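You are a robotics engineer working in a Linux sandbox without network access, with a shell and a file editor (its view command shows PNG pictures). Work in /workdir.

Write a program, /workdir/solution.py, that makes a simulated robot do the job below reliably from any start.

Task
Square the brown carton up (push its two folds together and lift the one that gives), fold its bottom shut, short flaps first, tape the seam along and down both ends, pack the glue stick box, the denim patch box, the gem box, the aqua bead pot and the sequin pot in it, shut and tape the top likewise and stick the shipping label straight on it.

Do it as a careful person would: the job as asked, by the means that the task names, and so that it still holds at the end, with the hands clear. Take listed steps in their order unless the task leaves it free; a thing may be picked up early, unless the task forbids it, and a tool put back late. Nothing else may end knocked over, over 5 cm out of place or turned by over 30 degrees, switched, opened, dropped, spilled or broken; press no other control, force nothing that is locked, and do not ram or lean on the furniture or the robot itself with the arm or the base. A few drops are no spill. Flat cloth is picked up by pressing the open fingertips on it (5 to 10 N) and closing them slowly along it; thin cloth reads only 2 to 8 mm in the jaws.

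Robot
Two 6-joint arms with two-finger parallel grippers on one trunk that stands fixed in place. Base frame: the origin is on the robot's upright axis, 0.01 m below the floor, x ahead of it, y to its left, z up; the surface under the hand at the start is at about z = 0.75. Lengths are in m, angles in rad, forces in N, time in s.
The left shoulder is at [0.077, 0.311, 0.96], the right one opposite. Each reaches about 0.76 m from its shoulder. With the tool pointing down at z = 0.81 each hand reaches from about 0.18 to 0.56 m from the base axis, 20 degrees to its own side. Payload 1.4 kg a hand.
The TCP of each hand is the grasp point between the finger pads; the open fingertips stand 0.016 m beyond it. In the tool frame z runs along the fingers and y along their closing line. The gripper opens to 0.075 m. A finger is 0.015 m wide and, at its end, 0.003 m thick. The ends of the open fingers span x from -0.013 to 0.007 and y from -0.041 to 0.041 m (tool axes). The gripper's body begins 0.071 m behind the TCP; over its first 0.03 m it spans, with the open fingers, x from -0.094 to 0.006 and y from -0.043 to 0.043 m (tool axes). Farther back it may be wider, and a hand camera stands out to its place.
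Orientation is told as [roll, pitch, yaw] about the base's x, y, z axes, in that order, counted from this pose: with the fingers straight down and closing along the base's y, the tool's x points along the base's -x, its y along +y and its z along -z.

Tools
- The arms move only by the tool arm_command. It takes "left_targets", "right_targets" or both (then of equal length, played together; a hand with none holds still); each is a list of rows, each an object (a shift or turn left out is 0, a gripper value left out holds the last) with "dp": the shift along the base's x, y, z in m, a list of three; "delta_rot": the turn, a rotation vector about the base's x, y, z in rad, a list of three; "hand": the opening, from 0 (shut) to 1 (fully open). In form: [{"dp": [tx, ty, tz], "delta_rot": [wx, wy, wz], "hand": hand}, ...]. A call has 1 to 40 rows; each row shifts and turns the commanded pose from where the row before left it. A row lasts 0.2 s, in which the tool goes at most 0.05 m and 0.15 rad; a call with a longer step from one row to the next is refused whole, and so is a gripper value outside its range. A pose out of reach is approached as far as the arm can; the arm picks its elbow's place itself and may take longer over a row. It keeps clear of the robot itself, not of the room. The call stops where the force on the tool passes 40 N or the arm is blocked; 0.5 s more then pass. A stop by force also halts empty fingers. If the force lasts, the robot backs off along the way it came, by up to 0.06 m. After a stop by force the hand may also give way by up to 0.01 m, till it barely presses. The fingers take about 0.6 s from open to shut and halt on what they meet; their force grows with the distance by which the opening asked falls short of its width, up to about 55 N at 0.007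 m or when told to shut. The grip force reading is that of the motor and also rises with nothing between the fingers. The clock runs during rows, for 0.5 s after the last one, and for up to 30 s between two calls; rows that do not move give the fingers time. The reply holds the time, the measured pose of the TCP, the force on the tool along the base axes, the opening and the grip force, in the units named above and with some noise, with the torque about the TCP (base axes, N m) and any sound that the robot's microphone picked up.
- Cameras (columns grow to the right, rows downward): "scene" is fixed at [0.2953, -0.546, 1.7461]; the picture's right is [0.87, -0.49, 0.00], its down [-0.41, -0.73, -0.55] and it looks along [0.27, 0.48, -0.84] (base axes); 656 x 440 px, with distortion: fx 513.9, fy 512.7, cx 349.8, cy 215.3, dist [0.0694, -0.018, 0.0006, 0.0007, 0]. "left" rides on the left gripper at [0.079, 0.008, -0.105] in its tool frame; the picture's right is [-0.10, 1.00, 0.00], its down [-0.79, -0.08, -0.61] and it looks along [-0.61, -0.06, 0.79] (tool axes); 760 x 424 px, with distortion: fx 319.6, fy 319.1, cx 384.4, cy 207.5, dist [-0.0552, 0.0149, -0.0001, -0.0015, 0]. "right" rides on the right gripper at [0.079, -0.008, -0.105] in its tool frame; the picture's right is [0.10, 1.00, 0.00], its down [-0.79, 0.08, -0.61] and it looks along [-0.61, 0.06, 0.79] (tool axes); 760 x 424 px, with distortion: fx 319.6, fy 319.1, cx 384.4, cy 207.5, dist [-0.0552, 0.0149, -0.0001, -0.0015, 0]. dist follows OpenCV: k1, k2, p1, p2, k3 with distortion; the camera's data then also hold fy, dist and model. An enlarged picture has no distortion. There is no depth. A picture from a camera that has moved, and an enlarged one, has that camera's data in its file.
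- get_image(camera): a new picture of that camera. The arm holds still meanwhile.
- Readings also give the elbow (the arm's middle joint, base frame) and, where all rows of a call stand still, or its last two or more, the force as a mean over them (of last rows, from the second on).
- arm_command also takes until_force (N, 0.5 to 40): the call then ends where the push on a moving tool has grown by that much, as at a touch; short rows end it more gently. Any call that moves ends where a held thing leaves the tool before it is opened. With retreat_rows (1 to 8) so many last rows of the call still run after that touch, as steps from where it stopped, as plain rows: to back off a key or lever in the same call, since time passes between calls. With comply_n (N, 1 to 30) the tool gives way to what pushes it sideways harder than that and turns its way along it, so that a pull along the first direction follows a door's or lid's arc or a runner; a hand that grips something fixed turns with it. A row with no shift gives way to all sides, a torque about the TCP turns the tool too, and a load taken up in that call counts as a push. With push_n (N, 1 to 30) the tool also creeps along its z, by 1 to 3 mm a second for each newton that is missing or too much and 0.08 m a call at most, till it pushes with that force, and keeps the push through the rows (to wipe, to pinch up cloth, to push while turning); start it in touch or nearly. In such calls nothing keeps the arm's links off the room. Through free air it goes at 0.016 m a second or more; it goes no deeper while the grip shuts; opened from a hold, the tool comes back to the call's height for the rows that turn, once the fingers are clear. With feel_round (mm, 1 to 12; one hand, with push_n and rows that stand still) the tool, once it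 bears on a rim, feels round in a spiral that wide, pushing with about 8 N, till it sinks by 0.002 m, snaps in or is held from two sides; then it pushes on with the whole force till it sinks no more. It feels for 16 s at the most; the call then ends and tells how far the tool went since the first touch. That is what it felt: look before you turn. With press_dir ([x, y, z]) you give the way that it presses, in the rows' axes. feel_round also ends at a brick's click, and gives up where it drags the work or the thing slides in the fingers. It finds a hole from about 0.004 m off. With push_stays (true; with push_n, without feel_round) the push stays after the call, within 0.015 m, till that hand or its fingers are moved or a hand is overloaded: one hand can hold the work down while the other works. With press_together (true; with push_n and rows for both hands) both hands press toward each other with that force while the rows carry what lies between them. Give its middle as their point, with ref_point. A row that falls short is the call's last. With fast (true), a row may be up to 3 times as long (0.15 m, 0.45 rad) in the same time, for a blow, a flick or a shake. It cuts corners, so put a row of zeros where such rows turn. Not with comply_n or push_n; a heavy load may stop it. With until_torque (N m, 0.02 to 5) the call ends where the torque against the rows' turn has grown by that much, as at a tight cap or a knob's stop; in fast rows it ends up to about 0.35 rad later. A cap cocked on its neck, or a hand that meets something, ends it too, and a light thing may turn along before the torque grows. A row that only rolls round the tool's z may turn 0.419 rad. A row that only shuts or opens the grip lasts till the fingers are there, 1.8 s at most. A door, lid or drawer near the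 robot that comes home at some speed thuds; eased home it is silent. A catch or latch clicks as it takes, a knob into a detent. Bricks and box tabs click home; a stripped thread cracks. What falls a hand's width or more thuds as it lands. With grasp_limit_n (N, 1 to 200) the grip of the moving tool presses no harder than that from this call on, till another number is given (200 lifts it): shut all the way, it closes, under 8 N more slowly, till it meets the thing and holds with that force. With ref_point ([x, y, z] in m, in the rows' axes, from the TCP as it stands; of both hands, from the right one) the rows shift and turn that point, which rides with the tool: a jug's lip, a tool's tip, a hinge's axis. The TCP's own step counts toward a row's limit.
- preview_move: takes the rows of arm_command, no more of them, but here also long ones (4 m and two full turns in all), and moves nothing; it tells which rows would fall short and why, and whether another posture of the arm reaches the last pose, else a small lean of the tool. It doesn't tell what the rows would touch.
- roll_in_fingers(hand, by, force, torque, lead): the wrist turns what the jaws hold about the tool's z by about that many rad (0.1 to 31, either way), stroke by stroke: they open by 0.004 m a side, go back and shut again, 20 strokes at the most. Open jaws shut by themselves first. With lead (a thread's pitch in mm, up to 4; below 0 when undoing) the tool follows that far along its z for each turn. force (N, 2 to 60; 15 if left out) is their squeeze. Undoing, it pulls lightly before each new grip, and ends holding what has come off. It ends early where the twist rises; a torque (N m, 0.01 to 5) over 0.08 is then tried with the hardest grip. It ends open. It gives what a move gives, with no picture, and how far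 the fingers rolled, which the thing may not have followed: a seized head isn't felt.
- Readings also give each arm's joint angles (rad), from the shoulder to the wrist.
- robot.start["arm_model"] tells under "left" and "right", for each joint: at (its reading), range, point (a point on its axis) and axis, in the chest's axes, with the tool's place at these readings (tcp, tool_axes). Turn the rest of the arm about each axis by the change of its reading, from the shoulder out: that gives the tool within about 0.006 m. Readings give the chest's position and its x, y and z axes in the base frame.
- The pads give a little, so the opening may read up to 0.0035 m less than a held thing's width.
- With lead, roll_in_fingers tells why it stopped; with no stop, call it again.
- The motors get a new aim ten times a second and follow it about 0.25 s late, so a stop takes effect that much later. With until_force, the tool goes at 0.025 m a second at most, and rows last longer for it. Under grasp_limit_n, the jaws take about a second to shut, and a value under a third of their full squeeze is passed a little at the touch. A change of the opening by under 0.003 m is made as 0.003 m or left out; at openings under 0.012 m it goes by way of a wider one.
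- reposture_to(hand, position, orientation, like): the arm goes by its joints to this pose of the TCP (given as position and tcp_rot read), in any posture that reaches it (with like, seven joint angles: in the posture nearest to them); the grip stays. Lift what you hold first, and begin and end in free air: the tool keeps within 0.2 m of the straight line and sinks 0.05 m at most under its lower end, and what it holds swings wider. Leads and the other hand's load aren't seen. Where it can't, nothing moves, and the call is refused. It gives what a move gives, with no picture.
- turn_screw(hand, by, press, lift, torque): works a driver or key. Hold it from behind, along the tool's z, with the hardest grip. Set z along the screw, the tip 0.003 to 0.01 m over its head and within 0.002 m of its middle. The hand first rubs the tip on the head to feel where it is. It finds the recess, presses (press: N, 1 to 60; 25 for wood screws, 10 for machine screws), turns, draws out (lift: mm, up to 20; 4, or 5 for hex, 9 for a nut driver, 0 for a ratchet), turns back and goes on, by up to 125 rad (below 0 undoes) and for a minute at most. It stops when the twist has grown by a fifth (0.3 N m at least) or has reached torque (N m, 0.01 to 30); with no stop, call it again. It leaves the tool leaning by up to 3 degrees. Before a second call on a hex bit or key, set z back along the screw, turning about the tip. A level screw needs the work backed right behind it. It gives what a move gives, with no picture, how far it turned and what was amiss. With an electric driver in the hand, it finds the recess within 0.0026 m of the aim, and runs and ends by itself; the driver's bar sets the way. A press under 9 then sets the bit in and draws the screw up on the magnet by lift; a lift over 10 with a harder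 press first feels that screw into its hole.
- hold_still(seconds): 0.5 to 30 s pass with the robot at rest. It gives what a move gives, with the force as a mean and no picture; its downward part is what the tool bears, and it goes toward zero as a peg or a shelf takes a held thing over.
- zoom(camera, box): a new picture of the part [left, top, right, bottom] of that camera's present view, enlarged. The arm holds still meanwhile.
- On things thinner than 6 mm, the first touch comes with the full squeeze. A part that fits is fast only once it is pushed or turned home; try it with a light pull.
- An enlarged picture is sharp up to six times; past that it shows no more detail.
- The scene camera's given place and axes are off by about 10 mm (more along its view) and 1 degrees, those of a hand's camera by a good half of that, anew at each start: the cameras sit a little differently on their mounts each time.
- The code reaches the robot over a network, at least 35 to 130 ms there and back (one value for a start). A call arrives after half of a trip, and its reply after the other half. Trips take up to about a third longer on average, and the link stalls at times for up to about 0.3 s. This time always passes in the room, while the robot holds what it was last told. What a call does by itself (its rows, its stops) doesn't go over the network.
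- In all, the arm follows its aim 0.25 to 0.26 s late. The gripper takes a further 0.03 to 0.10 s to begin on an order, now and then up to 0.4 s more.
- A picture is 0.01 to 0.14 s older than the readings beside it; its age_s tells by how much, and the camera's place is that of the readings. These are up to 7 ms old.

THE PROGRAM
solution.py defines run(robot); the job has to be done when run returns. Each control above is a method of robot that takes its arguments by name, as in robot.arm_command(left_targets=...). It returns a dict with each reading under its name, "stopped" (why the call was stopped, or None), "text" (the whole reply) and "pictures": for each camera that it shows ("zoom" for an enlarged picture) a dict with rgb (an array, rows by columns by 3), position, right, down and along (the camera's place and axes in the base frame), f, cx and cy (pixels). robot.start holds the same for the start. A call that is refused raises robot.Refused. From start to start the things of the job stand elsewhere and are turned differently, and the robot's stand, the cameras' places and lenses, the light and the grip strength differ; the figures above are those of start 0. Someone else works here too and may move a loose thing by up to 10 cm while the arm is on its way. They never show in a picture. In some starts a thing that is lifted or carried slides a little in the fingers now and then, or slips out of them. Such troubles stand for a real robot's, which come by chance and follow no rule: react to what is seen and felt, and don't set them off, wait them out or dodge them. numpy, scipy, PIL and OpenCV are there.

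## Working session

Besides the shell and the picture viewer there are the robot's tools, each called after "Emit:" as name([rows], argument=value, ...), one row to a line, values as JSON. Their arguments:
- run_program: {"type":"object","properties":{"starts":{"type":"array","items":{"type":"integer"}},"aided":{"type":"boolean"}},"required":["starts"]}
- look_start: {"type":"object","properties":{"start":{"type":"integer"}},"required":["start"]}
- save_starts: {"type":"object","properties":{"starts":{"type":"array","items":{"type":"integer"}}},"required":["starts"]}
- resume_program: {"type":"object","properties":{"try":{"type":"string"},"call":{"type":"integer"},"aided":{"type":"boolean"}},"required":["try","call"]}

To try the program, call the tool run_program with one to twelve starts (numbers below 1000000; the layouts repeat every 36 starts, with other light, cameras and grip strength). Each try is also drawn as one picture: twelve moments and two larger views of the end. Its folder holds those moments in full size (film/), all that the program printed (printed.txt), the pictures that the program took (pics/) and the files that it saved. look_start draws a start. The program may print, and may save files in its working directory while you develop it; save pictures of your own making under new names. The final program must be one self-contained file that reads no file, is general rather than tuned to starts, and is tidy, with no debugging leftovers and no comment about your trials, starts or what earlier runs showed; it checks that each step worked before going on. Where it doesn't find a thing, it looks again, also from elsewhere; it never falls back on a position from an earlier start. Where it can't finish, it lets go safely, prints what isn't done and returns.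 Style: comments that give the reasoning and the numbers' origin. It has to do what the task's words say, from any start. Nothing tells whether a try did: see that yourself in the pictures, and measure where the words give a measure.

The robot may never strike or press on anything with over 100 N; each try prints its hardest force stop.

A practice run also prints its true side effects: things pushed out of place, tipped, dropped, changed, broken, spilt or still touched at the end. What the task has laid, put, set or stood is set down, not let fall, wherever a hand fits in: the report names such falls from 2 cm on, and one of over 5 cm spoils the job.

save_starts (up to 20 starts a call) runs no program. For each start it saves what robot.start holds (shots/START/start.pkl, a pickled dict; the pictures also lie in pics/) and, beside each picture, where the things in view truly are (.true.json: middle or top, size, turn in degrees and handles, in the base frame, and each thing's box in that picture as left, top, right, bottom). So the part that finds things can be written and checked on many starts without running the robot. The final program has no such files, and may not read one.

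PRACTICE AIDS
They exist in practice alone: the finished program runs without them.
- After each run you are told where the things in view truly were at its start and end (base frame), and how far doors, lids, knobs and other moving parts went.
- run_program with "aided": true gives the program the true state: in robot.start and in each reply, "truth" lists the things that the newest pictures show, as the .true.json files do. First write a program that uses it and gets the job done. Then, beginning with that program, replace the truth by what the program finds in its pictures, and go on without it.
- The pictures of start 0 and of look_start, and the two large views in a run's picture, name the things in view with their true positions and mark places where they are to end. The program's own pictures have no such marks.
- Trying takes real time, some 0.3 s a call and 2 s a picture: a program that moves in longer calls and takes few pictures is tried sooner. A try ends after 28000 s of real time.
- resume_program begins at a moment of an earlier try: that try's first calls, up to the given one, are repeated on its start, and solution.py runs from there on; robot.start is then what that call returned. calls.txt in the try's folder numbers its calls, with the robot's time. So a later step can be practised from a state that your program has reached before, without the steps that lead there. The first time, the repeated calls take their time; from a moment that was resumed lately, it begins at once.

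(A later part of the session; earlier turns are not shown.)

Emit:
run_program(starts=[36,38,39,40,41,42,44,46,48,49,51,52], aided=true)

```text
start 36: the program ran to its end; ended at 2225 s after 1054 calls; force stops 0; side effects: none; picture: runs/069_start36/film.png
truly, at the start (base frame, m): brown carton middle [0.478, -0.066, 0.732], turned -73.0 degrees; glue stick box middle [0.406, 0.191, 0.75], turned 91.0 degrees; brown carton inside top [0.435, -0.079, 0.819], turned -73.0 degrees; denim patch box middle [0.486, 0.192, 0.749], turned 91.0 degrees; gem box middle [0.568, 0.193, 0.751], turned 91.0 degrees; aqua bead pot middle [0.647, 0.149, 0.757], turned 91.0 degrees; sequin pot middle [0.645, 0.239, 0.757], turned 91.0 degrees; shipping label middle [0.696, -0.414, 0.806], turned -90.0 degrees; red tape gun middle [0.478, -0.47, 0.759], turned -10.0 degrees; brown carton right bottom flap middle [0.453, -0.288, 0.735], turned to -0.0 degrees (shut 90.0, open 0.0); brown carton back bottom flap middle [0.439, -0.256, 0.742], turned to 0.0 degrees (shut 90.0, open 0.0); brown carton right wall middle [0.539, -0.262, 0.735], turned to 2.0 degrees (shut 90.0, open 0.0); brown carton back wall middle [0.528, -0.228, 0.742], turned to 178.0 degrees (shut 90.0, open 0.0); label feeder middle [0.722, -0.414, 0.768], turned -90.0 degrees
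truly, at the end (base frame, m): brown carton middle [0.494, -0.021, 0.783], turned -46.0 degrees; shipping label middle [0.442, -0.023, 0.835], turned -136.0 degrees; red tape gun middle [0.485, -0.47, 0.759], turned -9.0 degrees; brown carton back wall middle [0.369, -0.141, 0.783], turned to 90.2 degrees (shut 90.0, open 0.0); brown carton back top flap middle [0.4, -0.111, 0.833], turned to 90.1 degrees (shut 90.0, open 0.0); brown carton right top flap middle [0.486, -0.138, 0.83], turned to 89.8 degrees (shut 90.0, open 0.0)
truly, parts that move: brown carton right bottom flap turns from 90 (shut) to 0 (open) degrees: -0 at the start, -0.1 to 158.2 on the way, 89.7 at the end; brown carton back bottom flap turns from 90 (shut) to 0 (open) degrees: 0 at the start, -3.5 to 90.5 on the way, 90 at the end; brown carton right wall turns from 90 (shut) to 0 (open) degrees: 2 at the start, 2 to 134.1 on the way, 89.8 at the end; brown carton back wall turns from 90 (shut) to 0 (open) degrees: 178 at the start, 45.9 to 178 on the way, 90.2 at the end; brown carton left bottom flap turns from 90 (shut) to 0 (open) degrees: 0 at the start, -3.6 to 156.7 on the way, 89.7 at the end; brown carton left wall turns from 90 (shut) to 0 (open) degrees: 2 at the start, 2 to 134.1 on the way, 89.8 at the end; brown carton front bottom flap turns from 90 (shut) to 0 (open) degrees: 0 at the start, -0.5 to 90.7 on the way, 90 at the end; brown carton left top flap turns from 90 (shut) to 0 (open) degrees: 0 at the start, -53.5 to 141.3 on the way, 89.8 at the end

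start 38: the program ran to its end; ended at 2045 s after 965 calls; force stops 0; side effects: none; picture: runs/069_start38/film.png
truly, at the start (base frame, m): brown carton middle [0.448, 0.097, 0.744], turned -87.0 degrees; glue stick box middle [0.389, 0.377, 0.763], turned 85.0 degrees; brown carton inside top [0.403, 0.095, 0.831], turned -87.0 degrees; denim patch box middle [0.469, 0.37, 0.762], turned 85.0 degrees; gem box middle [0.55, 0.363, 0.764], turned 85.0 degrees; aqua bead pot middle [0.624, 0.312, 0.77], turned 85.0 degrees; sequin pot middle [0.632, 0.401, 0.77], turned 85.0 degrees; shipping label middle [0.67, -0.236, 0.818], turned -87.0 degrees; brown carton back bottom flap middle [0.363, -0.077, 0.754], turned to 0.0 degrees (shut 90.0, open 0.0); brown carton front bottom flap middle [0.354, 0.092, 0.744], turned to 0.0 degrees (shut 90.0, open 0.0); brown carton right bottom flap middle [0.369, -0.112, 0.747], turned to -0.0 degrees (shut 90.0, open 0.0); brown carton left bottom flap middle [0.356, 0.128, 0.751], turned to 0.0 degrees (shut 90.0, open 0.0); brown carton back wall middle [0.457, -0.072, 0.754], turned to 178.0 degrees (shut 90.0, open 0.0); brown carton right wall middle [0.459, -0.108, 0.747], turned to 2.0 degrees (shut 90.0, open 0.0); brown carton left wall middle [0.446, 0.132, 0.751], turned to 2.0 degrees (shut 90.0, open 0.0); order board middle [0.508, 0.367, 0.747], turned 85.0 degrees
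truly, at the end (base frame, m): brown carton middle [0.356, -0.134, 0.795], turned 127.0 degrees; shipping label middle [0.439, -0.025, 0.848], turned -143.0 degrees; red tape gun middle [0.453, -0.318, 0.772], turned 3.0 degrees; order board middle [0.508, 0.367, 0.747], turned 85.0 degrees; brown carton front top flap middle [0.39, -0.107, 0.846], turned to 90.1 degrees (shut 90.0, open 0.0); brown carton left top flap middle [0.472, -0.143, 0.842], turned to 89.8 degrees (shut 90.0, open 0.0); brown carton left wall middle [0.498, -0.177, 0.795], turned to 89.3 degrees (shut 90.0, open 0.0); denim shorts middle [0.59, 0.604, 0.776], its own corners (two of the hem, then the upper outer ends) [[0.582, 0.558, 0.744], [0.711, 0.574, 0.744], [0.705, 0.678, 0.748], [0.555, 0.696, 0.745]], the middle of its top edge [0.665, 0.629, 0.744], 18% lying open
truly, parts that move: brown carton back bottom flap turns from 90 (shut) to 0 (open) degrees: 0 at the start, -7.7 to 90.4 on the way, 90 at the end; brown carton front bottom flap turns from 90 (shut) to 0 (open) degrees: 0 at the start, -1.4 to 90.4 on the way, 90 at the end; brown carton right bottom flap turns from 90 (shut) to 0 (open) degrees: -0 at the start, -5.3 to 152.9 on the way, 89.7 at the end; brown carton left bottom flap turns from 90 (shut) to 0 (open) degrees: 0 at the start, -0.5 to 153.1 on the way, 89.7 at the end; brown carton back wall turns from 90 (shut) to 0 (open) degrees: 178 at the start, 46.6 to 178 on the way, 90.7 at the end; brown carton right wall turns from 90 (shut) to 0 (open) degrees: 2 at the start, 2 to 133.4 on the way, 89.3 at the end; brown carton left wall turns from 90 (shut) to 0 (open) degrees: 2 at the start, 2 to 133.4 on the way, 89.3 at the end; brown carton back top flap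 turns from 90 (shut) to 0 (open) degrees: 0 at the start, -7.7 to 90.3 on the way, 90 at the end

start 39: the program ran to its end; ended at 2451 s after 1169 calls; force stops 0; side effects: none; picture: runs/069_start39/film.png
truly, at the start (base frame, m): brown carton middle [0.378, -0.121, 0.743], turned -98.0 degrees; glue stick box middle [0.629, 0.154, 0.761], turned -100.0 degrees; brown carton inside top [0.334, -0.114, 0.83], turned -98.0 degrees; denim patch box middle [0.55, 0.168, 0.76], turned -100.0 degrees; gem box middle [0.469, 0.183, 0.762], turned -100.0 degrees; aqua bead pot middle [0.4, 0.24, 0.768], turned -100.0 degrees; sequin pot middle [0.385, 0.152, 0.768], turned -100.0 degrees; shipping label middle [0.591, -0.394, 0.817], turned -90.0 degrees; brown carton back wall middle [0.354, -0.289, 0.753], turned to 178.0 degrees (shut 90.0, open 0.0); brown carton back bottom flap middle [0.261, -0.275, 0.753], turned to 0.0 degrees (shut 90.0, open 0.0); brown carton left wall middle [0.384, -0.086, 0.75], turned to 2.0 degrees (shut 90.0, open 0.0); brown carton front bottom flap middle [0.286, -0.107, 0.743], turned to 0.0 degrees (shut 90.0, open 0.0); brown carton left bottom flap middle [0.295, -0.073, 0.75], turned to 0.0 degrees (shut 90.0, open 0.0); brown carton right wall middle [0.348, -0.324, 0.746], turned to 2.0 degrees (shut 90.0, open 0.0); brown carton back top flap middle [0.446, -0.302, 0.753], turned to 0.0 degrees (shut 90.0, open 0.0); brown carton right bottom flap middle [0.26, -0.31, 0.746], turned to -0.0 degrees (shut 90.0, open 0.0)
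truly, at the end (base frame, m): brown carton middle [0.507, -0.028, 0.794], turned -52.0 degrees; shipping label middle [0.452, -0.031, 0.847], turned -144.0 degrees; red tape gun middle [0.398, -0.52, 0.77], turned -3.0 degrees; brown carton back wall middle [0.369, -0.134, 0.794], turned to 89.9 degrees (shut 90.0, open 0.0); brown carton back top flap middle [0.403, -0.107, 0.845], turned to 90.1 degrees (shut 90.0, open 0.0); brown carton right top flap middle [0.486, -0.143, 0.841], turned to 89.8 degrees (shut 90.0, open 0.0); label feeder middle [0.617, -0.394, 0.779], turned -90.0 degrees; brown carton right wall middle [0.512, -0.177, 0.794], turned to 90.1 degrees (shut 90.0, open 0.0)
truly, parts that move: brown carton back wall turns from 90 (shut) to 0 (open) degrees: 178 at the start, 45 to 178 on the way, 89.9 at the end; brown carton back bottom flap turns from 90 (shut) to 0 (open) degrees: 0 at the start, -8.3 to 90.3 on the way, 90 at the end; brown carton left wall turns from 90 (shut) to 0 (open) degrees: 2 at the start, 2 to 135 on the way, 90.1 at the end; brown carton front bottom flap turns from 90 (shut) to 0 (open) degrees: 0 at the start, -2.4 to 90.3 on the way, 90 at the end; brown carton left bottom flap turns from 90 (shut) to 0 (open) degrees: 0 at the start, -2.3 to 152.3 on the way, 89.7 at the end; brown carton right wall turns from 90 (shut) to 0 (open) degrees: 2 at the start, 2 to 135 on the way, 90.1 at the end; brown carton back top flap turns from 90 (shut) to 0 (open) degrees: 0 at the start, 0 to 90.3 on the way, 90.1 at the end; brown carton right bottom flap turns from 90 (shut) to 0 (open) degrees: -0 at the start, -0 to 146.8 on the way, 89.7 at the end

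start 40: the program ran to its end; ended at 2665 s after 1264 calls; force stops 0; side effects: none; picture: runs/069_start40/film.png
truly, at the start (base frame, m): brown carton middle [0.529, -0.127, 0.745], turned -90.0 degrees; glue stick box middle [0.679, 0.164, 0.763], turned -87.0 degrees; brown carton inside top [0.485, -0.127, 0.832], turned -90.0 degrees; denim patch box middle [0.599, 0.159, 0.762], turned -87.0 degrees; gem box middle [0.518, 0.155, 0.764], turned -87.0 degrees; aqua bead pot middle [0.437, 0.195, 0.77], turned -87.0 degrees; sequin pot middle [0.442, 0.105, 0.77], turned -87.0 degrees; shipping label middle [0.76, -0.427, 0.819], turned -99.0 degrees; brown carton front bottom flap middle [0.436, -0.127, 0.745], turned to 0.0 degrees (shut 90.0, open 0.0); brown carton left bottom flap middle [0.439, -0.092, 0.752], turned to 0.0 degrees (shut 90.0, open 0.0); brown carton back bottom flap middle [0.436, -0.297, 0.755], turned to 0.0 degrees (shut 90.0, open 0.0); brown carton right bottom flap middle [0.44, -0.332, 0.748], turned to -0.0 degrees (shut 90.0, open 0.0); brown carton left wall middle [0.529, -0.092, 0.752], turned to 2.0 degrees (shut 90.0, open 0.0); brown carton back wall middle [0.53, -0.297, 0.755], turned to 178.0 degrees (shut 90.0, open 0.0); brown carton right wall middle [0.53, -0.332, 0.748], turned to 2.0 degrees (shut 90.0, open 0.0); brown carton left top flap middle [0.619, -0.091, 0.752], turned to 0.0 degrees (shut 90.0, open 0.0)
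truly, at the end (base frame, m): brown carton middle [0.363, -0.164, 0.796], turned 127.0 degrees; shipping label middle [0.448, -0.06, 0.849], turned -143.0 degrees; red tape gun middle [0.537, -0.515, 0.772], turned 4.0 degrees; brown carton front top flap middle [0.397, -0.137, 0.846], turned to 90.1 degrees (shut 90.0, open 0.0); brown carton left top flap middle [0.479, -0.173, 0.843], turned to 89.8 degrees (shut 90.0, open 0.0); brown carton left wall middle [0.505, -0.207, 0.796], turned to 89.3 degrees (shut 90.0, open 0.0); brown carton front bottom flap middle [0.397, -0.137, 0.745], turned to 90.0 degrees (shut 90.0, open 0.0)
truly, parts that move: brown carton front bottom flap turns from 90 (shut) to 0 (open) degrees: 0 at the start, -2.6 to 90.3 on the way, 90 at the end; brown carton left bottom flap turns from 90 (shut) to 0 (open) degrees: 0 at the start, 0 to 148.3 on the way, 89.7 at the end; brown carton back bottom flap turns from 90 (shut) to 0 (open) degrees: 0 at the start, -9 to 90.4 on the way, 90 at the end; brown carton right bottom flap turns from 90 (shut) to 0 (open) degrees: -0 at the start, -5 to 153.9 on the way, 89.7 at the end; brown carton left wall turns from 90 (shut) to 0 (open) degrees: 2 at the start, 2 to 135 on the way, 89.3 at the end; brown carton back wall turns from 90 (shut) to 0 (open) degrees: 178 at the start, 45 to 178 on the way, 90.7 at the end; brown carton right wall turns from 90 (shut) to 0 (open) degrees: 2 at the start, 2 to 135 on the way, 89.3 at the end; brown carton left top flap turns from 90 (shut) to 0 (open) degrees: 0 at the start, -53.9 to 136.6 on the way, 89.8 at the end

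start 41: the program ran to its end; ended at 2416 s after 1175 calls; force stops 0; side effects: none; picture: runs/069_start41/film.png
truly, at the start (base frame, m): brown carton middle [0.493, 0.067, 0.749], turned -82.0 degrees; glue stick box middle [0.588, 0.39, 0.767], turned -75.0 degrees; brown carton inside top [0.448, 0.061, 0.835], turned -82.0 degrees; denim patch box middle [0.511, 0.369, 0.766], turned -75.0 degrees; gem box middle [0.432, 0.348, 0.768], turned -75.0 degrees; aqua bead pot middle [0.345, 0.371, 0.774], turned -75.0 degrees; sequin pot middle [0.368, 0.284, 0.774], turned -75.0 degrees; shipping label middle [0.741, -0.204, 0.822], turned -98.0 degrees; brown carton front bottom flap middle [0.4, 0.054, 0.749], turned to 0.0 degrees (shut 90.0, open 0.0); brown carton back bottom flap middle [0.423, -0.114, 0.759], turned to 0.0 degrees (shut 90.0, open 0.0); brown carton left bottom flap middle [0.399, 0.089, 0.756], turned to 0.0 degrees (shut 90.0, open 0.0); brown carton right bottom flap middle [0.432, -0.149, 0.752], turned to -0.0 degrees (shut 90.0, open 0.0); brown carton left wall middle [0.488, 0.101, 0.756], turned to 2.0 degrees (shut 90.0, open 0.0); brown carton back wall middle [0.516, -0.102, 0.759], turned to 178.0 degrees (shut 90.0, open 0.0); brown carton right wall middle [0.521, -0.137, 0.752], turned to 2.0 degrees (shut 90.0, open 0.0); brown carton front top flap middle [0.586, 0.079, 0.749], turned to 0.0 degrees (shut 90.0, open 0.0)
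truly, at the end (base frame, m): brown carton middle [0.533, 0.108, 0.799], turned -57.0 degrees; shipping label middle [0.424, 0.032, 0.852], turned -147.0 degrees; order board middle [0.473, 0.359, 0.751], turned -75.0 degrees; red tape gun middle [0.516, -0.335, 0.776], turned 9.0 degrees; brown carton left wall middle [0.392, 0.164, 0.799], turned to 91.3 degrees (shut 90.0, open 0.0); brown carton left top flap middle [0.415, 0.128, 0.846], turned to 89.9 degrees (shut 90.0, open 0.0)
truly, parts that move: brown carton front bottom flap turns from 90 (shut) to 0 (open) degrees: 0 at the start, -2.3 to 90.4 on the way, 90 at the end; brown carton back bottom flap turns from 90 (shut) to 0 (open) degrees: 0 at the start, -9.1 to 90.4 on the way, 90 at the end; brown carton left bottom flap turns from 90 (shut) to 0 (open) degrees: 0 at the start, -2 to 152.1 on the way, 89.7 at the end; brown carton right bottom flap turns from 90 (shut) to 0 (open) degrees: -0 at the start, -1.4 to 150.1 on the way, 89.7 at the end; brown carton left wall turns from 90 (shut) to 0 (open) degrees: 2 at the start, 2 to 134.5 on the way, 91.3 at the end; brown carton back wall turns from 90 (shut) to 0 (open) degrees: 178 at the start, 45.5 to 178 on the way, 88.7 at the end; brown carton right wall turns from 90 (shut) to 0 (open) degrees: 2 at the start, 2 to 134.5 on the way, 91.3 at the end; brown carton front top flap turns from 90 (shut) to 0 (open) degrees: 0 at the start, -4.2 to 90.3 on the way, 90.1 at the end

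start 42: the program ran to its end; ended at 1782 s after 885 calls; force stops 0; side effects: none; picture: runs/069_start42/film.png
truly, at the start (base frame, m): brown carton middle [0.521, -0.092, 0.733], turned -96.0 degrees; glue stick box middle [0.61, 0.222, 0.751], turned -88.0 degrees; brown carton inside top [0.477, -0.087, 0.819], turned -96.0 degrees; denim patch box middle [0.53, 0.218, 0.75], turned -88.0 degrees; gem box middle [0.448, 0.215, 0.752], turned -88.0 degrees; aqua bead pot middle [0.369, 0.256, 0.758], turned -88.0 degrees; sequin pot middle [0.372, 0.166, 0.758], turned -88.0 degrees; shipping label middle [0.709, -0.388, 0.806], turned -91.0 degrees; brown carton right bottom flap middle [0.41, -0.286, 0.736], turned to -0.0 degrees (shut 90.0, open 0.0); red tape gun middle [0.499, -0.489, 0.76], turned 2.0 degrees; brown carton back bottom flap middle [0.41, -0.251, 0.742], turned to 0.0 degrees (shut 90.0, open 0.0); brown carton right wall middle [0.499, -0.296, 0.736], turned to 2.0 degrees (shut 90.0, open 0.0); denim shorts middle [0.663, 0.443, 0.764], its own corners (two of the hem, then the upper outer ends) [[0.654, 0.397, 0.732], [0.784, 0.409, 0.732], [0.78, 0.513, 0.736], [0.632, 0.536, 0.733]], the middle of its top edge [0.739, 0.465, 0.732], 18% lying open; brown carton back wall middle [0.503, -0.261, 0.742], turned to 178.0 degrees (shut 90.0, open 0.0); order board middle [0.49, 0.217, 0.735], turned -88.0 degrees
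truly, at the end (base frame, m): brown carton middle [0.486, -0.039, 0.783], turned -51.0 degrees; shipping label middle [0.432, -0.04, 0.836], turned -141.0 degrees; red tape gun middle [0.5, -0.489, 0.76], turned 2.0 degrees; brown carton back wall middle [0.35, -0.147, 0.783], turned to 89.0 degrees (shut 90.0, open 0.0); brown carton back top flap middle [0.383, -0.119, 0.834], turned to 90.1 degrees (shut 90.0, open 0.0); brown carton right top flap middle [0.468, -0.153, 0.83], turned to 90.0 degrees (shut 90.0, open 0.0); brown carton right wall middle [0.495, -0.187, 0.783], turned to 91.0 degrees (shut 90.0, open 0.0); order board middle [0.49, 0.217, 0.735], turned -88.0 degrees
truly, parts that move: brown carton right bottom flap turns from 90 (shut) to 0 (open) degrees: -0 at the start, -1 to 146.1 on the way, 89.7 at the end; brown carton back bottom flap turns from 90 (shut) to 0 (open) degrees: 0 at the start, -9.3 to 90.3 on the way, 90 at the end; brown carton right wall turns from 90 (shut) to 0 (open) degrees: 2 at the start, 2 to 134.9 on the way, 91 at the end; brown carton back wall turns from 90 (shut) to 0 (open) degrees: 178 at the start, 45.1 to 178 on the way, 89 at the end; brown carton left bottom flap turns from 90 (shut) to 0 (open) degrees: 0 at the start, -2.1 to 135.8 on the way, 89.7 at the end; brown carton front bottom flap turns from 90 (shut) to 0 (open) degrees: 0 at the start, -1.6 to 90.3 on the way, 90 at the end; brown carton left wall turns from 90 (shut) to 0 (open) degrees: 2 at the start, 2 to 134.9 on the way, 91 at the end; brown carton left top flap turns from 90 (shut) to 0 (open) degrees: 0 at the start, -54 to 141.4 on the way, 90 at the end

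start 44: the program ran to its end; ended at 2040 s after 1005 calls; force stops 0; side effects: none; picture: runs/069_start44/film.png
truly, at the start (base frame, m): brown carton middle [0.377, -0.063, 0.742], turned -107.0 degrees; glue stick box middle [0.287, 0.245, 0.76], turned 92.0 degrees; brown carton inside top [0.335, -0.05, 0.829], turned -107.0 degrees; denim patch box middle [0.367, 0.247, 0.759], turned 92.0 degrees; gem box middle [0.449, 0.25, 0.761], turned 92.0 degrees; aqua bead pot middle [0.528, 0.207, 0.767], turned 92.0 degrees; sequin pot middle [0.525, 0.297, 0.767], turned 92.0 degrees; shipping label middle [0.582, -0.371, 0.816], turned -87.0 degrees; brown carton front bottom flap middle [0.287, -0.036, 0.742], turned to 0.0 degrees (shut 90.0, open 0.0); brown carton left bottom flap middle [0.301, -0.004, 0.749], turned to 0.0 degrees (shut 90.0, open 0.0); brown carton left wall middle [0.387, -0.03, 0.749], turned to 2.0 degrees (shut 90.0, open 0.0); brown carton back bottom flap middle [0.238, -0.199, 0.752], turned to 0.0 degrees (shut 90.0, open 0.0); brown carton back wall middle [0.328, -0.226, 0.752], turned to 178.0 degrees (shut 90.0, open 0.0); brown carton right bottom flap middle [0.231, -0.233, 0.745], turned to -0.0 degrees (shut 90.0, open 0.0); brown carton left top flap middle [0.473, -0.056, 0.749], turned to 0.0 degrees (shut 90.0, open 0.0); brown carton front top flap middle [0.467, -0.091, 0.742], turned to 0.0 degrees (shut 90.0, open 0.0)
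truly, at the end (base frame, m): brown carton middle [0.494, -0.025, 0.793], turned -49.0 degrees; shipping label middle [0.442, -0.032, 0.845], turned -139.0 degrees; red tape gun middle [0.358, -0.431, 0.769], turned -20.0 degrees; order board middle [0.407, 0.249, 0.744], turned 92.0 degrees; denim shorts middle [0.578, 0.464, 0.774], its own corners (two of the hem, then the upper outer ends) [[0.566, 0.419, 0.742], [0.696, 0.424, 0.742], [0.698, 0.529, 0.746], [0.55, 0.558, 0.743]], the middle of its top edge [0.654, 0.482, 0.742], 18% lying open; brown carton back wall middle [0.362, -0.137, 0.793], turned to 89.5 degrees (shut 90.0, open 0.0); brown carton back top flap middle [0.394, -0.109, 0.843], turned to 90.1 degrees (shut 90.0, open 0.0); brown carton right top flap middle [0.48, -0.14, 0.84], turned to 89.8 degrees (shut 90.0, open 0.0); label feeder middle [0.608, -0.37, 0.778], turned -87.0 degrees; brown carton right wall middle [0.507, -0.173, 0.793], turned to 90.5 degrees (shut 90.0, open 0.0)
truly, parts that move: brown carton front bottom flap turns from 90 (shut) to 0 (open) degrees: 0 at the start, -3 to 90.4 on the way, 90 at the end; brown carton left bottom flap turns from 90 (shut) to 0 (open) degrees: 0 at the start, -0.3 to 152.7 on the way, 89.7 at the end; brown carton left wall turns from 90 (shut) to 0 (open) degrees: 2 at the start, 2 to 133.8 on the way, 90.5 at the end; brown carton back bottom flap turns from 90 (shut) to 0 (open) degrees: 0 at the start, -9.1 to 90.4 on the way, 90 at the end; brown carton back wall turns from 90 (shut) to 0 (open) degrees: 178 at the start, 46.2 to 178 on the way, 89.5 at the end; brown carton right bottom flap turns from 90 (shut) to 0 (open) degrees: -0 at the start, -0.2 to 152.2 on the way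, 89.7 at the end; brown carton left top flap turns from 90 (shut) to 0 (open) degrees: 0 at the start, -52.9 to 141.3 on the way, 89.8 at the end; brown carton front top flap turns from 90 (shut) to 0 (open) degrees: 0 at the start, -3.7 to 90.3 on the way, 90.1 at the end

start 46: the program ran to its end; ended at 2494 s after 1200 calls; force stops 0; side effects: none; picture: runs/069_start46/film.png
truly, at the start (base frame, m): brown carton middle [0.385, -0.013, 0.738], turned -93.0 degrees; glue stick box middle [0.489, 0.232, 0.756], turned -95.0 degrees; brown carton inside top [0.34, -0.01, 0.824], turned -93.0 degrees; denim patch box middle [0.41, 0.239, 0.755], turned -95.0 degrees; gem box middle [0.328, 0.246, 0.757], turned -95.0 degrees; aqua bead pot middle [0.254, 0.298, 0.763], turned -95.0 degrees; sequin pot middle [0.246, 0.208, 0.763], turned -95.0 degrees; shipping label middle [0.551, -0.361, 0.811], turned -94.0 degrees; brown carton front bottom flap middle [0.291, -0.007, 0.738], turned to 0.0 degrees (shut 90.0, open 0.0); brown carton left bottom flap middle [0.297, 0.028, 0.744], turned to 0.0 degrees (shut 90.0, open 0.0); order board middle [0.37, 0.243, 0.74], turned -95.0 degrees; brown carton back bottom flap middle [0.281, -0.177, 0.747], turned to 0.0 degrees (shut 90.0, open 0.0); brown carton left wall middle [0.387, 0.023, 0.744], turned to 2.0 degrees (shut 90.0, open 0.0); brown carton back wall middle [0.375, -0.182, 0.747], turned to 178.0 degrees (shut 90.0, open 0.0); brown carton left top flap middle [0.476, 0.017, 0.744], turned to 0.0 degrees (shut 90.0, open 0.0); brown carton front top flap middle [0.478, -0.018, 0.738], turned to 0.0 degrees (shut 90.0, open 0.0)
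truly, at the end (base frame, m): brown carton middle [0.509, -0.061, 0.788], turned -52.0 degrees; shipping label middle [0.456, -0.064, 0.841], turned -142.0 degrees; red tape gun middle [0.339, -0.467, 0.765], turned -5.0 degrees; order board middle [0.37, 0.243, 0.74], turned -95.0 degrees; brown carton back wall middle [0.373, -0.169, 0.788], turned to 90.7 degrees (shut 90.0, open 0.0); brown carton back top flap middle [0.407, -0.143, 0.839], turned to 90.1 degrees (shut 90.0, open 0.0); denim shorts middle [0.574, 0.481, 0.769], its own corners (two of the hem, then the upper outer ends) [[0.561, 0.436, 0.737], [0.692, 0.439, 0.737], [0.695, 0.543, 0.741], [0.548, 0.576, 0.738]], the middle of its top edge [0.65, 0.498, 0.737], 18% lying open; brown carton right top flap middle [0.489, -0.177, 0.835], turned to 89.9 degrees (shut 90.0, open 0.0); label feeder middle [0.577, -0.363, 0.773], turned -94.0 degrees; brown carton right wall middle [0.516, -0.211, 0.788], turned to 89.3 degrees (shut 90.0, open 0.0); brown carton back bottom flap middle [0.407, -0.143, 0.738], turned to 90.0 degrees (shut 90.0, open 0.0)
truly, parts that move: brown carton front bottom flap turns from 90 (shut) to 0 (open) degrees: 0 at the start, -2.7 to 90.4 on the way, 90 at the end; brown carton left bottom flap turns from 90 (shut) to 0 (open) degrees: 0 at the start, -2.9 to 152.4 on the way, 89.7 at the end; brown carton back bottom flap turns from 90 (shut) to 0 (open) degrees: 0 at the start, -10 to 90.3 on the way, 90 at the end; brown carton left wall turns from 90 (shut) to 0 (open) degrees: 2 at the start, 2 to 134.9 on the way, 89.3 at the end; brown carton back wall turns from 90 (shut) to 0 (open) degrees: 178 at the start, 45.1 to 178 on the way, 90.7 at the end; brown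 carton left top flap turns from 90 (shut) to 0 (open) degrees: 0 at the start, -53.3 to 141.3 on the way, 89.9 at the end; brown carton front top flap turns from 90 (shut) to 0 (open) degrees: 0 at the start, -5.5 to 90.3 on the way, 90.1 at the end; brown carton back top flap turns from 90 (shut) to 0 (open) degrees: 0 at the start, -0.1 to 90.3 on the way, 90.1 at the end

start 48: the program ran to its end; ended at 1872 s after 878 calls; force stops 0; side effects: none; picture: runs/069_start48/film.png
truly, at the start (base frame, m): brown carton middle [0.424, -0.03, 0.738], turned -83.0 degrees; glue stick box middle [0.563, 0.27, 0.756], turned -80.0 degrees; brown carton inside top [0.38, -0.036, 0.824], turned -83.0 degrees; denim patch box middle [0.484, 0.256, 0.755], turned -80.0 degrees; gem box middle [0.403, 0.241, 0.757], turned -80.0 degrees; aqua bead pot middle [0.319, 0.271, 0.763], turned -80.0 degrees; sequin pot middle [0.335, 0.183, 0.763], turned -80.0 degrees; shipping label middle [0.633, -0.336, 0.811], turned -83.0 degrees; brown carton left bottom flap middle [0.33, -0.007, 0.744], turned to 0.0 degrees (shut 90.0, open 0.0); brown carton front bottom flap middle [0.331, -0.042, 0.738], turned to 0.0 degrees (shut 90.0, open 0.0); order board middle [0.445, 0.249, 0.74], turned -80.0 degrees; brown carton left wall middle [0.419, 0.005, 0.744], turned to 2.0 degrees (shut 90.0, open 0.0); brown carton back bottom flap middle [0.353, -0.211, 0.747], turned to 0.0 degrees (shut 90.0, open 0.0); brown carton right bottom flap middle [0.362, -0.245, 0.741], turned to -0.0 degrees (shut 90.0, open 0.0); brown carton left top flap middle [0.509, 0.017, 0.744], turned to 0.0 degrees (shut 90.0, open 0.0); brown carton back wall middle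 [0.446, -0.198, 0.747], turned to 178.0 degrees (shut 90.0, open 0.0)
truly, at the end (base frame, m): brown carton middle [0.495, 0.03, 0.788], turned -50.0 degrees; shipping label middle [0.441, 0.026, 0.841], turned -139.0 degrees; red tape gun middle [0.421, -0.439, 0.765], turned 10.0 degrees; denim shorts middle [0.534, 0.485, 0.769], its own corners (two of the hem, then the upper outer ends) [[0.528, 0.439, 0.737], [0.657, 0.461, 0.737], [0.645, 0.565, 0.741], [0.495, 0.575, 0.738]], the middle of its top edge [0.607, 0.513, 0.737], 18% lying open; order board middle [0.445, 0.249, 0.74], turned -80.0 degrees
truly, parts that move: brown carton left bottom flap turns from 90 (shut) to 0 (open) degrees: 0 at the start, 0 to 153.4 on the way, 89.7 at the end; brown carton front bottom flap turns from 90 (shut) to 0 (open) degrees: 0 at the start, -1.7 to 90.4 on the way, 90 at the end; brown carton left wall turns from 90 (shut) to 0 (open) degrees: 2 at the start, 2 to 135 on the way, 89.4 at the end; brown carton back bottom flap turns from 90 (shut) to 0 (open) degrees: 0 at the start, -7.9 to 90.3 on the way, 90 at the end; brown carton right bottom flap turns from 90 (shut) to 0 (open) degrees: -0 at the start, -0.2 to 142.7 on the way, 89.7 at the end; brown carton left top flap turns from 90 (shut) to 0 (open) degrees: 0 at the start, -52.8 to 141.3 on the way, 90 at the end; brown carton back wall turns from 90 (shut) to 0 (open) degrees: 178 at the start, 45 to 178 on the way, 90.6 at the end; brown carton right wall turns from 90 (shut) to 0 (open) degrees: 2 at the start, 2 to 135 on the way, 89.4 at the end

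start 49: the program ran to its end; ended at 2481 s after 1203 calls; force stops 0; side effects: none; picture: runs/069_start49/film.png
truly, at the start (base frame, m): brown carton middle [0.418, 0.033, 0.741], turned -94.0 degrees; glue stick box middle [0.547, 0.284, 0.759], turned -94.0 degrees; brown carton inside top [0.374, 0.036, 0.827], turned -94.0 degrees; denim patch box middle [0.468, 0.29, 0.758], turned -94.0 degrees; gem box middle [0.386, 0.296, 0.76], turned -94.0 degrees; aqua bead pot middle [0.312, 0.347, 0.766], turned -94.0 degrees; sequin pot middle [0.305, 0.257, 0.766], turned -94.0 degrees; shipping label middle [0.595, -0.327, 0.814], turned -94.0 degrees; brown carton back bottom flap middle [0.312, -0.13, 0.75], turned to 0.0 degrees (shut 90.0, open 0.0); brown carton front bottom flap middle [0.325, 0.04, 0.741], turned to 0.0 degrees (shut 90.0, open 0.0); brown carton left bottom flap middle [0.331, 0.074, 0.747], turned to 0.0 degrees (shut 90.0, open 0.0); brown carton back wall middle [0.405, -0.137, 0.75], turned to 178.0 degrees (shut 90.0, open 0.0); brown carton left wall middle [0.421, 0.068, 0.747], turned to 2.0 degrees (shut 90.0, open 0.0); brown carton back top flap middle [0.499, -0.144, 0.75], turned to 0.0 degrees (shut 90.0, open 0.0); brown carton front top flap middle [0.512, 0.026, 0.741], turned to 0.0 degrees (shut 90.0, open 0.0); brown carton left top flap middle [0.51, 0.061, 0.747], turned to 0.0 degrees (shut 90.0, open 0.0)
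truly, at the end (base frame, m): brown carton middle [0.513, 0.027, 0.791], turned -44.0 degrees; shipping label middle [0.421, -0.072, 0.844], turned -133.0 degrees; red tape gun middle [0.364, -0.379, 0.768], turned -4.0 degrees; order board middle [0.428, 0.293, 0.743], turned -94.0 degrees; denim shorts middle [0.625, 0.517, 0.772], its own corners (two of the hem, then the upper outer ends) [[0.611, 0.473, 0.74], [0.741, 0.472, 0.74], [0.748, 0.576, 0.744], [0.602, 0.613, 0.741]], the middle of its top edge [0.702, 0.532, 0.74], 18% lying open; label feeder middle [0.621, -0.329, 0.776], turned -94.0 degrees; brown carton back wall middle [0.39, -0.096, 0.791], turned to 88.8 degrees (shut 90.0, open 0.0)
truly, parts that move: brown carton back bottom flap turns from 90 (shut) to 0 (open) degrees: 0 at the start, -9.4 to 90.3 on the way, 90 at the end; brown carton front bottom flap turns from 90 (shut) to 0 (open) degrees: 0 at the start, -2.5 to 90.3 on the way, 90 at the end; brown carton left bottom flap turns from 90 (shut) to 0 (open) degrees: 0 at the start, -1.5 to 130.8 on the way, 89.7 at the end; brown carton back wall turns from 90 (shut) to 0 (open) degrees: 178 at the start, 45.2 to 178 on the way, 88.8 at the end; brown carton left wall turns from 90 (shut) to 0 (open) degrees: 2 at the start, 2 to 134.8 on the way, 91.2 at the end; brown carton back top flap turns from 90 (shut) to 0 (open) degrees: 0 at the start, -0.3 to 90.3 on the way, 90.2 at the end; brown carton front top flap turns from 90 (shut) to 0 (open) degrees: 0 at the start, -6.4 to 90.3 on the way, 90 at the end; brown carton left top flap turns from 90 (shut) to 0 (open) degrees: 0 at the start, -52.7 to 141.3 on the way, 89.9 at the end

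start 51: the program ran to its end; ended at 2171 s after 1024 calls; force stops 0; side effects: none; picture: runs/069_start51/film.png
truly, at the start (base frame, m): brown carton middle [0.377, 0.097, 0.746], turned -86.0 degrees; glue stick box middle [0.472, 0.344, 0.764], turned -88.0 degrees; brown carton inside top [0.332, 0.093, 0.833], turned -86.0 degrees; denim patch box middle [0.392, 0.34, 0.763], turned -88.0 degrees; gem box middle [0.31, 0.337, 0.765], turned -88.0 degrees; aqua bead pot middle [0.23, 0.379, 0.771], turned -88.0 degrees; sequin pot middle [0.234, 0.289, 0.771], turned -88.0 degrees; shipping label middle [0.6, -0.207, 0.82], turned -87.0 degrees; order board middle [0.352, 0.339, 0.748], turned -88.0 degrees; brown carton back bottom flap middle [0.296, -0.08, 0.756], turned to 0.0 degrees (shut 90.0, open 0.0); brown carton front bottom flap middle [0.283, 0.09, 0.746], turned to 0.0 degrees (shut 90.0, open 0.0); brown carton left bottom flap middle [0.284, 0.125, 0.753], turned to 0.0 degrees (shut 90.0, open 0.0); brown carton back wall middle [0.39, -0.073, 0.756], turned to 178.0 degrees (shut 90.0, open 0.0); brown carton left wall middle [0.374, 0.132, 0.753], turned to 2.0 degrees (shut 90.0, open 0.0); brown carton back top flap middle [0.483, -0.065, 0.756], turned to 0.0 degrees (shut 90.0, open 0.0); brown carton front top flap middle [0.47, 0.104, 0.746], turned to 0.0 degrees (shut 90.0, open 0.0)
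truly, at the end (base frame, m): brown carton middle [0.491, 0.072, 0.797], turned -33.0 degrees; shipping label middle [0.394, -0.019, 0.849], turned -123.0 degrees; order board middle [0.352, 0.339, 0.748], turned -88.0 degrees; red tape gun middle [0.377, -0.337, 0.773], turned -3.0 degrees; denim shorts middle [0.508, 0.593, 0.778], its own corners (two of the hem, then the upper outer ends) [[0.5, 0.547, 0.746], [0.629, 0.565, 0.746], [0.62, 0.669, 0.75], [0.471, 0.684, 0.747]], the middle of its top edge [0.581, 0.619, 0.746], 18% lying open
truly, parts that move: brown carton back bottom flap turns from 90 (shut) to 0 (open) degrees: 0 at the start, -8.4 to 90.3 on the way, 90 at the end; brown carton front bottom flap turns from 90 (shut) to 0 (open) degrees: 0 at the start, -2.9 to 90.3 on the way, 90 at the end; brown carton left bottom flap turns from 90 (shut) to 0 (open) degrees: 0 at the start, -0.6 to 143.9 on the way, 89.7 at the end; brown carton back wall turns from 90 (shut) to 0 (open) degrees: 178 at the start, 45 to 178 on the way, 90.6 at the end; brown carton left wall turns from 90 (shut) to 0 (open) degrees: 2 at the start, 2 to 135 on the way, 89.4 at the end; brown carton back top flap turns from 90 (shut) to 0 (open) degrees: 0 at the start, -0.2 to 90.3 on the way, 90.2 at the end; brown carton front top flap turns from 90 (shut) to 0 (open) degrees: 0 at the start, -5.9 to 90.2 on the way, 90.1 at the end; brown carton left top flap turns from 90 (shut) to 0 (open) degrees: 0 at the start, -53.8 to 141.4 on the way, 89.9 at the end

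start 52: the program ran to its end; ended at 2125 s after 1008 calls; force stops 0; side effects: none; picture: runs/069_start52/film.png
truly, at the start (base frame, m): brown carton middle [0.387, 0.022, 0.735], turned -88.0 degrees; glue stick box middle [0.292, 0.296, 0.753], turned 89.0 degrees; brown carton inside top [0.342, 0.02, 0.821], turned -88.0 degrees; denim patch box middle [0.372, 0.295, 0.752], turned 89.0 degrees; gem box middle [0.454, 0.294, 0.754], turned 89.0 degrees; aqua bead pot middle [0.531, 0.248, 0.76], turned 89.0 degrees; sequin pot middle [0.532, 0.338, 0.76], turned 89.0 degrees; shipping label middle [0.613, -0.261, 0.808], turned -84.0 degrees; brown carton front bottom flap middle [0.293, 0.019, 0.735], turned to 0.0 degrees (shut 90.0, open 0.0); brown carton back bottom flap middle [0.298, -0.151, 0.745], turned to 0.0 degrees (shut 90.0, open 0.0); brown carton left bottom flap middle [0.296, 0.054, 0.742], turned to 0.0 degrees (shut 90.0, open 0.0); brown carton right bottom flap middle [0.303, -0.186, 0.738], turned to -0.0 degrees (shut 90.0, open 0.0); brown carton back wall middle [0.392, -0.148, 0.745], turned to 178.0 degrees (shut 90.0, open 0.0); brown carton left wall middle [0.386, 0.057, 0.742], turned to 2.0 degrees (shut 90.0, open 0.0); brown carton right wall middle [0.393, -0.183, 0.738], turned to 2.0 degrees (shut 90.0, open 0.0); order board middle [0.412, 0.294, 0.737], turned 89.0 degrees
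truly, at the end (base frame, m): brown carton middle [0.506, 0.075, 0.785], turned -41.0 degrees; shipping label middle [0.456, 0.063, 0.838], turned -132.0 degrees; red tape gun middle [0.42, -0.391, 0.762], turned 17.0 degrees; order board middle [0.412, 0.294, 0.737], turned 89.0 degrees; denim shorts middle [0.504, 0.565, 0.766], its own corners (two of the hem, then the upper outer ends) [[0.498, 0.519, 0.734], [0.626, 0.542, 0.734], [0.614, 0.646, 0.739], [0.464, 0.654, 0.735]], the middle of its top edge [0.577, 0.594, 0.734], 18% lying open; brown carton left wall middle [0.358, 0.089, 0.785], turned to 89.2 degrees (shut 90.0, open 0.0)
truly, parts that move: brown carton front bottom flap turns from 90 (shut) to 0 (open) degrees: 0 at the start, -2.7 to 90.3 on the way, 90 at the end; brown carton back bottom flap turns from 90 (shut) to 0 (open) degrees: 0 at the start, -9 to 90.3 on the way, 90 at the end; brown carton left bottom flap turns from 90 (shut) to 0 (open) degrees: 0 at the start, -1.2 to 150.8 on the way, 89.7 at the end; brown carton right bottom flap turns from 90 (shut) to 0 (open) degrees: -0 at the start, -0 to 142.8 on the way, 89.7 at the end; brown carton back wall turns from 90 (shut) to 0 (open) degrees: 178 at the start, 45 to 178 on the way, 90.8 at the end; brown carton left wall turns from 90 (shut) to 0 (open) degrees: 2 at the start, 2 to 135 on the way, 89.2 at the end; brown carton right wall turns from 90 (shut) to 0 (open) degrees: 2 at the start, 2 to 135 on the way, 89.2 at the end; brown carton front top flap turns from 90 (shut) to 0 (open) degrees: 0 at the start, -6.5 to 90.3 on the way, 89.9 at the end
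```

```bash
cd /workdir; S="36 38 39 40 41 42 44 46 48 49 51 52"; for s in $S; do echo "== $s $(grep -E '^> (END|GAVE)' runs/069_start$s/log.txt)"; awk '/^> STEP/{st=$3} /^>P|BUG|BAD/{print "  st" st, $0}' runs/069_start$s/log.txt | sed -E 's/ +/ /g; s/0\./\./g; s/C \(.*\| seen//' | cut -c1-150; done
```

```text
== 36 > END #1046 t=2214
== 38 > END #957 t=2036
 st9 >P While folding the long top flaps: the fingertip slid off its place on a long flap.
== 39 > END #1161 t=2440
 st7 >P While packing: the glue stick box is no longer in the left hand.
 st10 >P While taping the top: the roller has left the seam.
== 40 > END #1256 t=2654
 st10 >P While taping the top: there is no way to steady the carton.
 st10 >P While taping the top: the roller has left the seam.
 st10 >P While taping the top: a move was cut short (out of reach).
== 41 > END #1167 t=2406
 st10 >P While taping the top: a move was cut short (out of reach).
== 42 > END #877 t=1773
== 44 > END #997 t=2031
== 46 > END #1192 t=2485
 st3 > #167  d[ 3 1 -1] r0 c-1 f26@0 BAD 
 st3 > #184  d[ 3 0 -1] r0 c-1 f26@0 BAD 
 st3 > #201  d[ 4 2 -1] r0 c-1 f27@0 BAD 
 st3 >P While folding the short bottom flaps: there is no way to bend a flap.
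 st10 >P While taping the top: a move was cut short (out of reach).
 st10 >P While taping the top: a move was cut short (out of reach).
== 48 > END #870 t=1862
== 49 > END #1195 t=2472
 st8 >P While folding the short top flaps: the carton can't be brought to where the hands reach it.
 st10 >P While taping the top: a move was cut short (stopped in row 7 (right hand): the held thing left the tool; the commanded pose is now the measur
 st12 >P While putting the tape gun back: a move was cut short (stopped in row 7 (right hand): the held thing left the tool; the commanded pose is now
 st12 >P While putting the tape gun back: a move was cut short (stopped in row 7 (right hand): the held thing left the tool; the commanded pose is now
== 51 > END #1016 t=2162
== 52 > END #1000 t=2115
 st7 >P While packing: a move was cut short (stopped in row 6 (left hand): the held thing left the tool; the commanded pose is now the measured one).
```

```bash
cd /workdir && for s in 41 46; do f=runs/069_start$s/log.txt; grep -B4 "^>P While taping" $f | grep -v "^- right margin" | sed -E 's/ arm_ t=[0-9.]+//; s/ +/ /g; s/\[ /[/g; s/0\./\./g; s/ r\[[-0-9 ]*\]//g; s/ (bb|fb|lb|rb|bt|ft|lt|rt)=90//g' | cut -c1-330; done; echo; G="^> #.* C |^>P|^> [a-z]" W=90 dev/X 69 40 10; G="^> #.* C |^>P|^> [a-z]" W=90 dev/X 69 39 10
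```

```text
#884 | L[.491 -.017 .904] e[0 -2 -4] F[-12 6 0] w.0
#885 | L[.491 -.02 .864] e[0 -5 6] F[2 2 5] w.0 I[.443, -.074, .755] y-46 W=91.3
#886 | L[.49 -.022 .869] e[0 -6 11] F[-2 0 22] w.0
#887 | R[.317 .064 1.035] e[14 -15 -3] F[-2 -8 -4] w22.0 !! right hand out of reach, approached as far as the arm can: row 12 (row 12: the arm would meet the other arm; short by .01 m and .035 rad)
>P While taping the top: a move was cut short (out of reach).
#842 | L[.493 -.024 .897] e[0 0 -2] F[-11 4 0] w.0
#843 | L[.492 -.026 .85 ] e[0 -2 1] F[1 0 4] w.0 C[.509, -.016, .788] y-46 t90 W=89.3
#844 | L[.492 -.029 .856] e[-1 -5 7] F[-3 2 20] w.0
#845 | R[.312 .063 1.027] e[7 -9 -4] F[-3 -8 -3] w21.7 !! right hand out of reach, approached as far as the arm can: row 12 (row 12: the arm would meet the other arm; short by .005 m and .017 rad)
>P While taping the top: a move was cut short (out of reach).
--
#909 | L[.493 -.022 .893] e[1 1 -4] F[-11 4 1] w.0
#910 | L[.493 -.025 .849] e[1 -2 3] F[2 0 4] w.0
#911 | L[.491 -.027 .851] e[-2 -5 5] F[1 0 20] w.0
#912 | R[.309 .07 1.027] e[3 -5 -6] F[-2 -9 -3] w21.7 !! right hand out of reach, approached as far as the arm can: row 13 (row 13: the arm would meet the other arm; short by .004 m and .017 rad)
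>P While taping the top: a move was cut short (out of reach).

> tape the seam 4.2
> steady the carton 4.1
>P While taping the top: there is no way to steady the carton.
> #933 C (.444,-.117,41) up1 c89 90,90,90,90 90,90,90,90 | moved d[-4 2 0] r0 c0 f-0@6 
> #962 C (.439,-.120,38) up1 c89 90,90,90,90 90,90,90,90 | moved d[-1 0 0] r0 c-1 f-0@6 
>P While taping the top: the roller has left the seam.
> #1016 C (.432,-.111,36) up1 c89 90,90,90,90 90,90,90,90 | moved d[-15 20 0] r2 c-0 f-0@6
>P While taping the top: a move was cut short (out of reach).
> #1088 C (.432,-.111,36) up1 c89 90,90,90,90 90,90,90,90 | moved d[-3 3 0] r0 c-0 f-0@6 
> #1153 C (.432,-.111,37) up1 c89 90,90,90,90 90,90,90,90 | moved d[-3 3 0] r0 c-1 f-0@1 
> #925 C (.436,-.082,37) up1 c90 90,90,90,90 53,88,53,88 | moved d[-2 1 0] r1 c1 f4@5 
> #932 C (.436,-.082,37) up1 c90 90,90,90,90 53,88,53,88 | moved d[-4 0 0] r0 c1 f4@5 
>P While taping the top: the roller has left the seam.
> #970 C (.436,-.082,37) up1 c90 90,90,90,90 90,90,90,90 | moved d[3 -10 0] r0 c1 f-0@4 
> #1036 C (.437,-.082,37) up1 c90 90,90,90,90 90,90,90,90 | moved d[-5 4 0] r0 c1 f-0@3 
```

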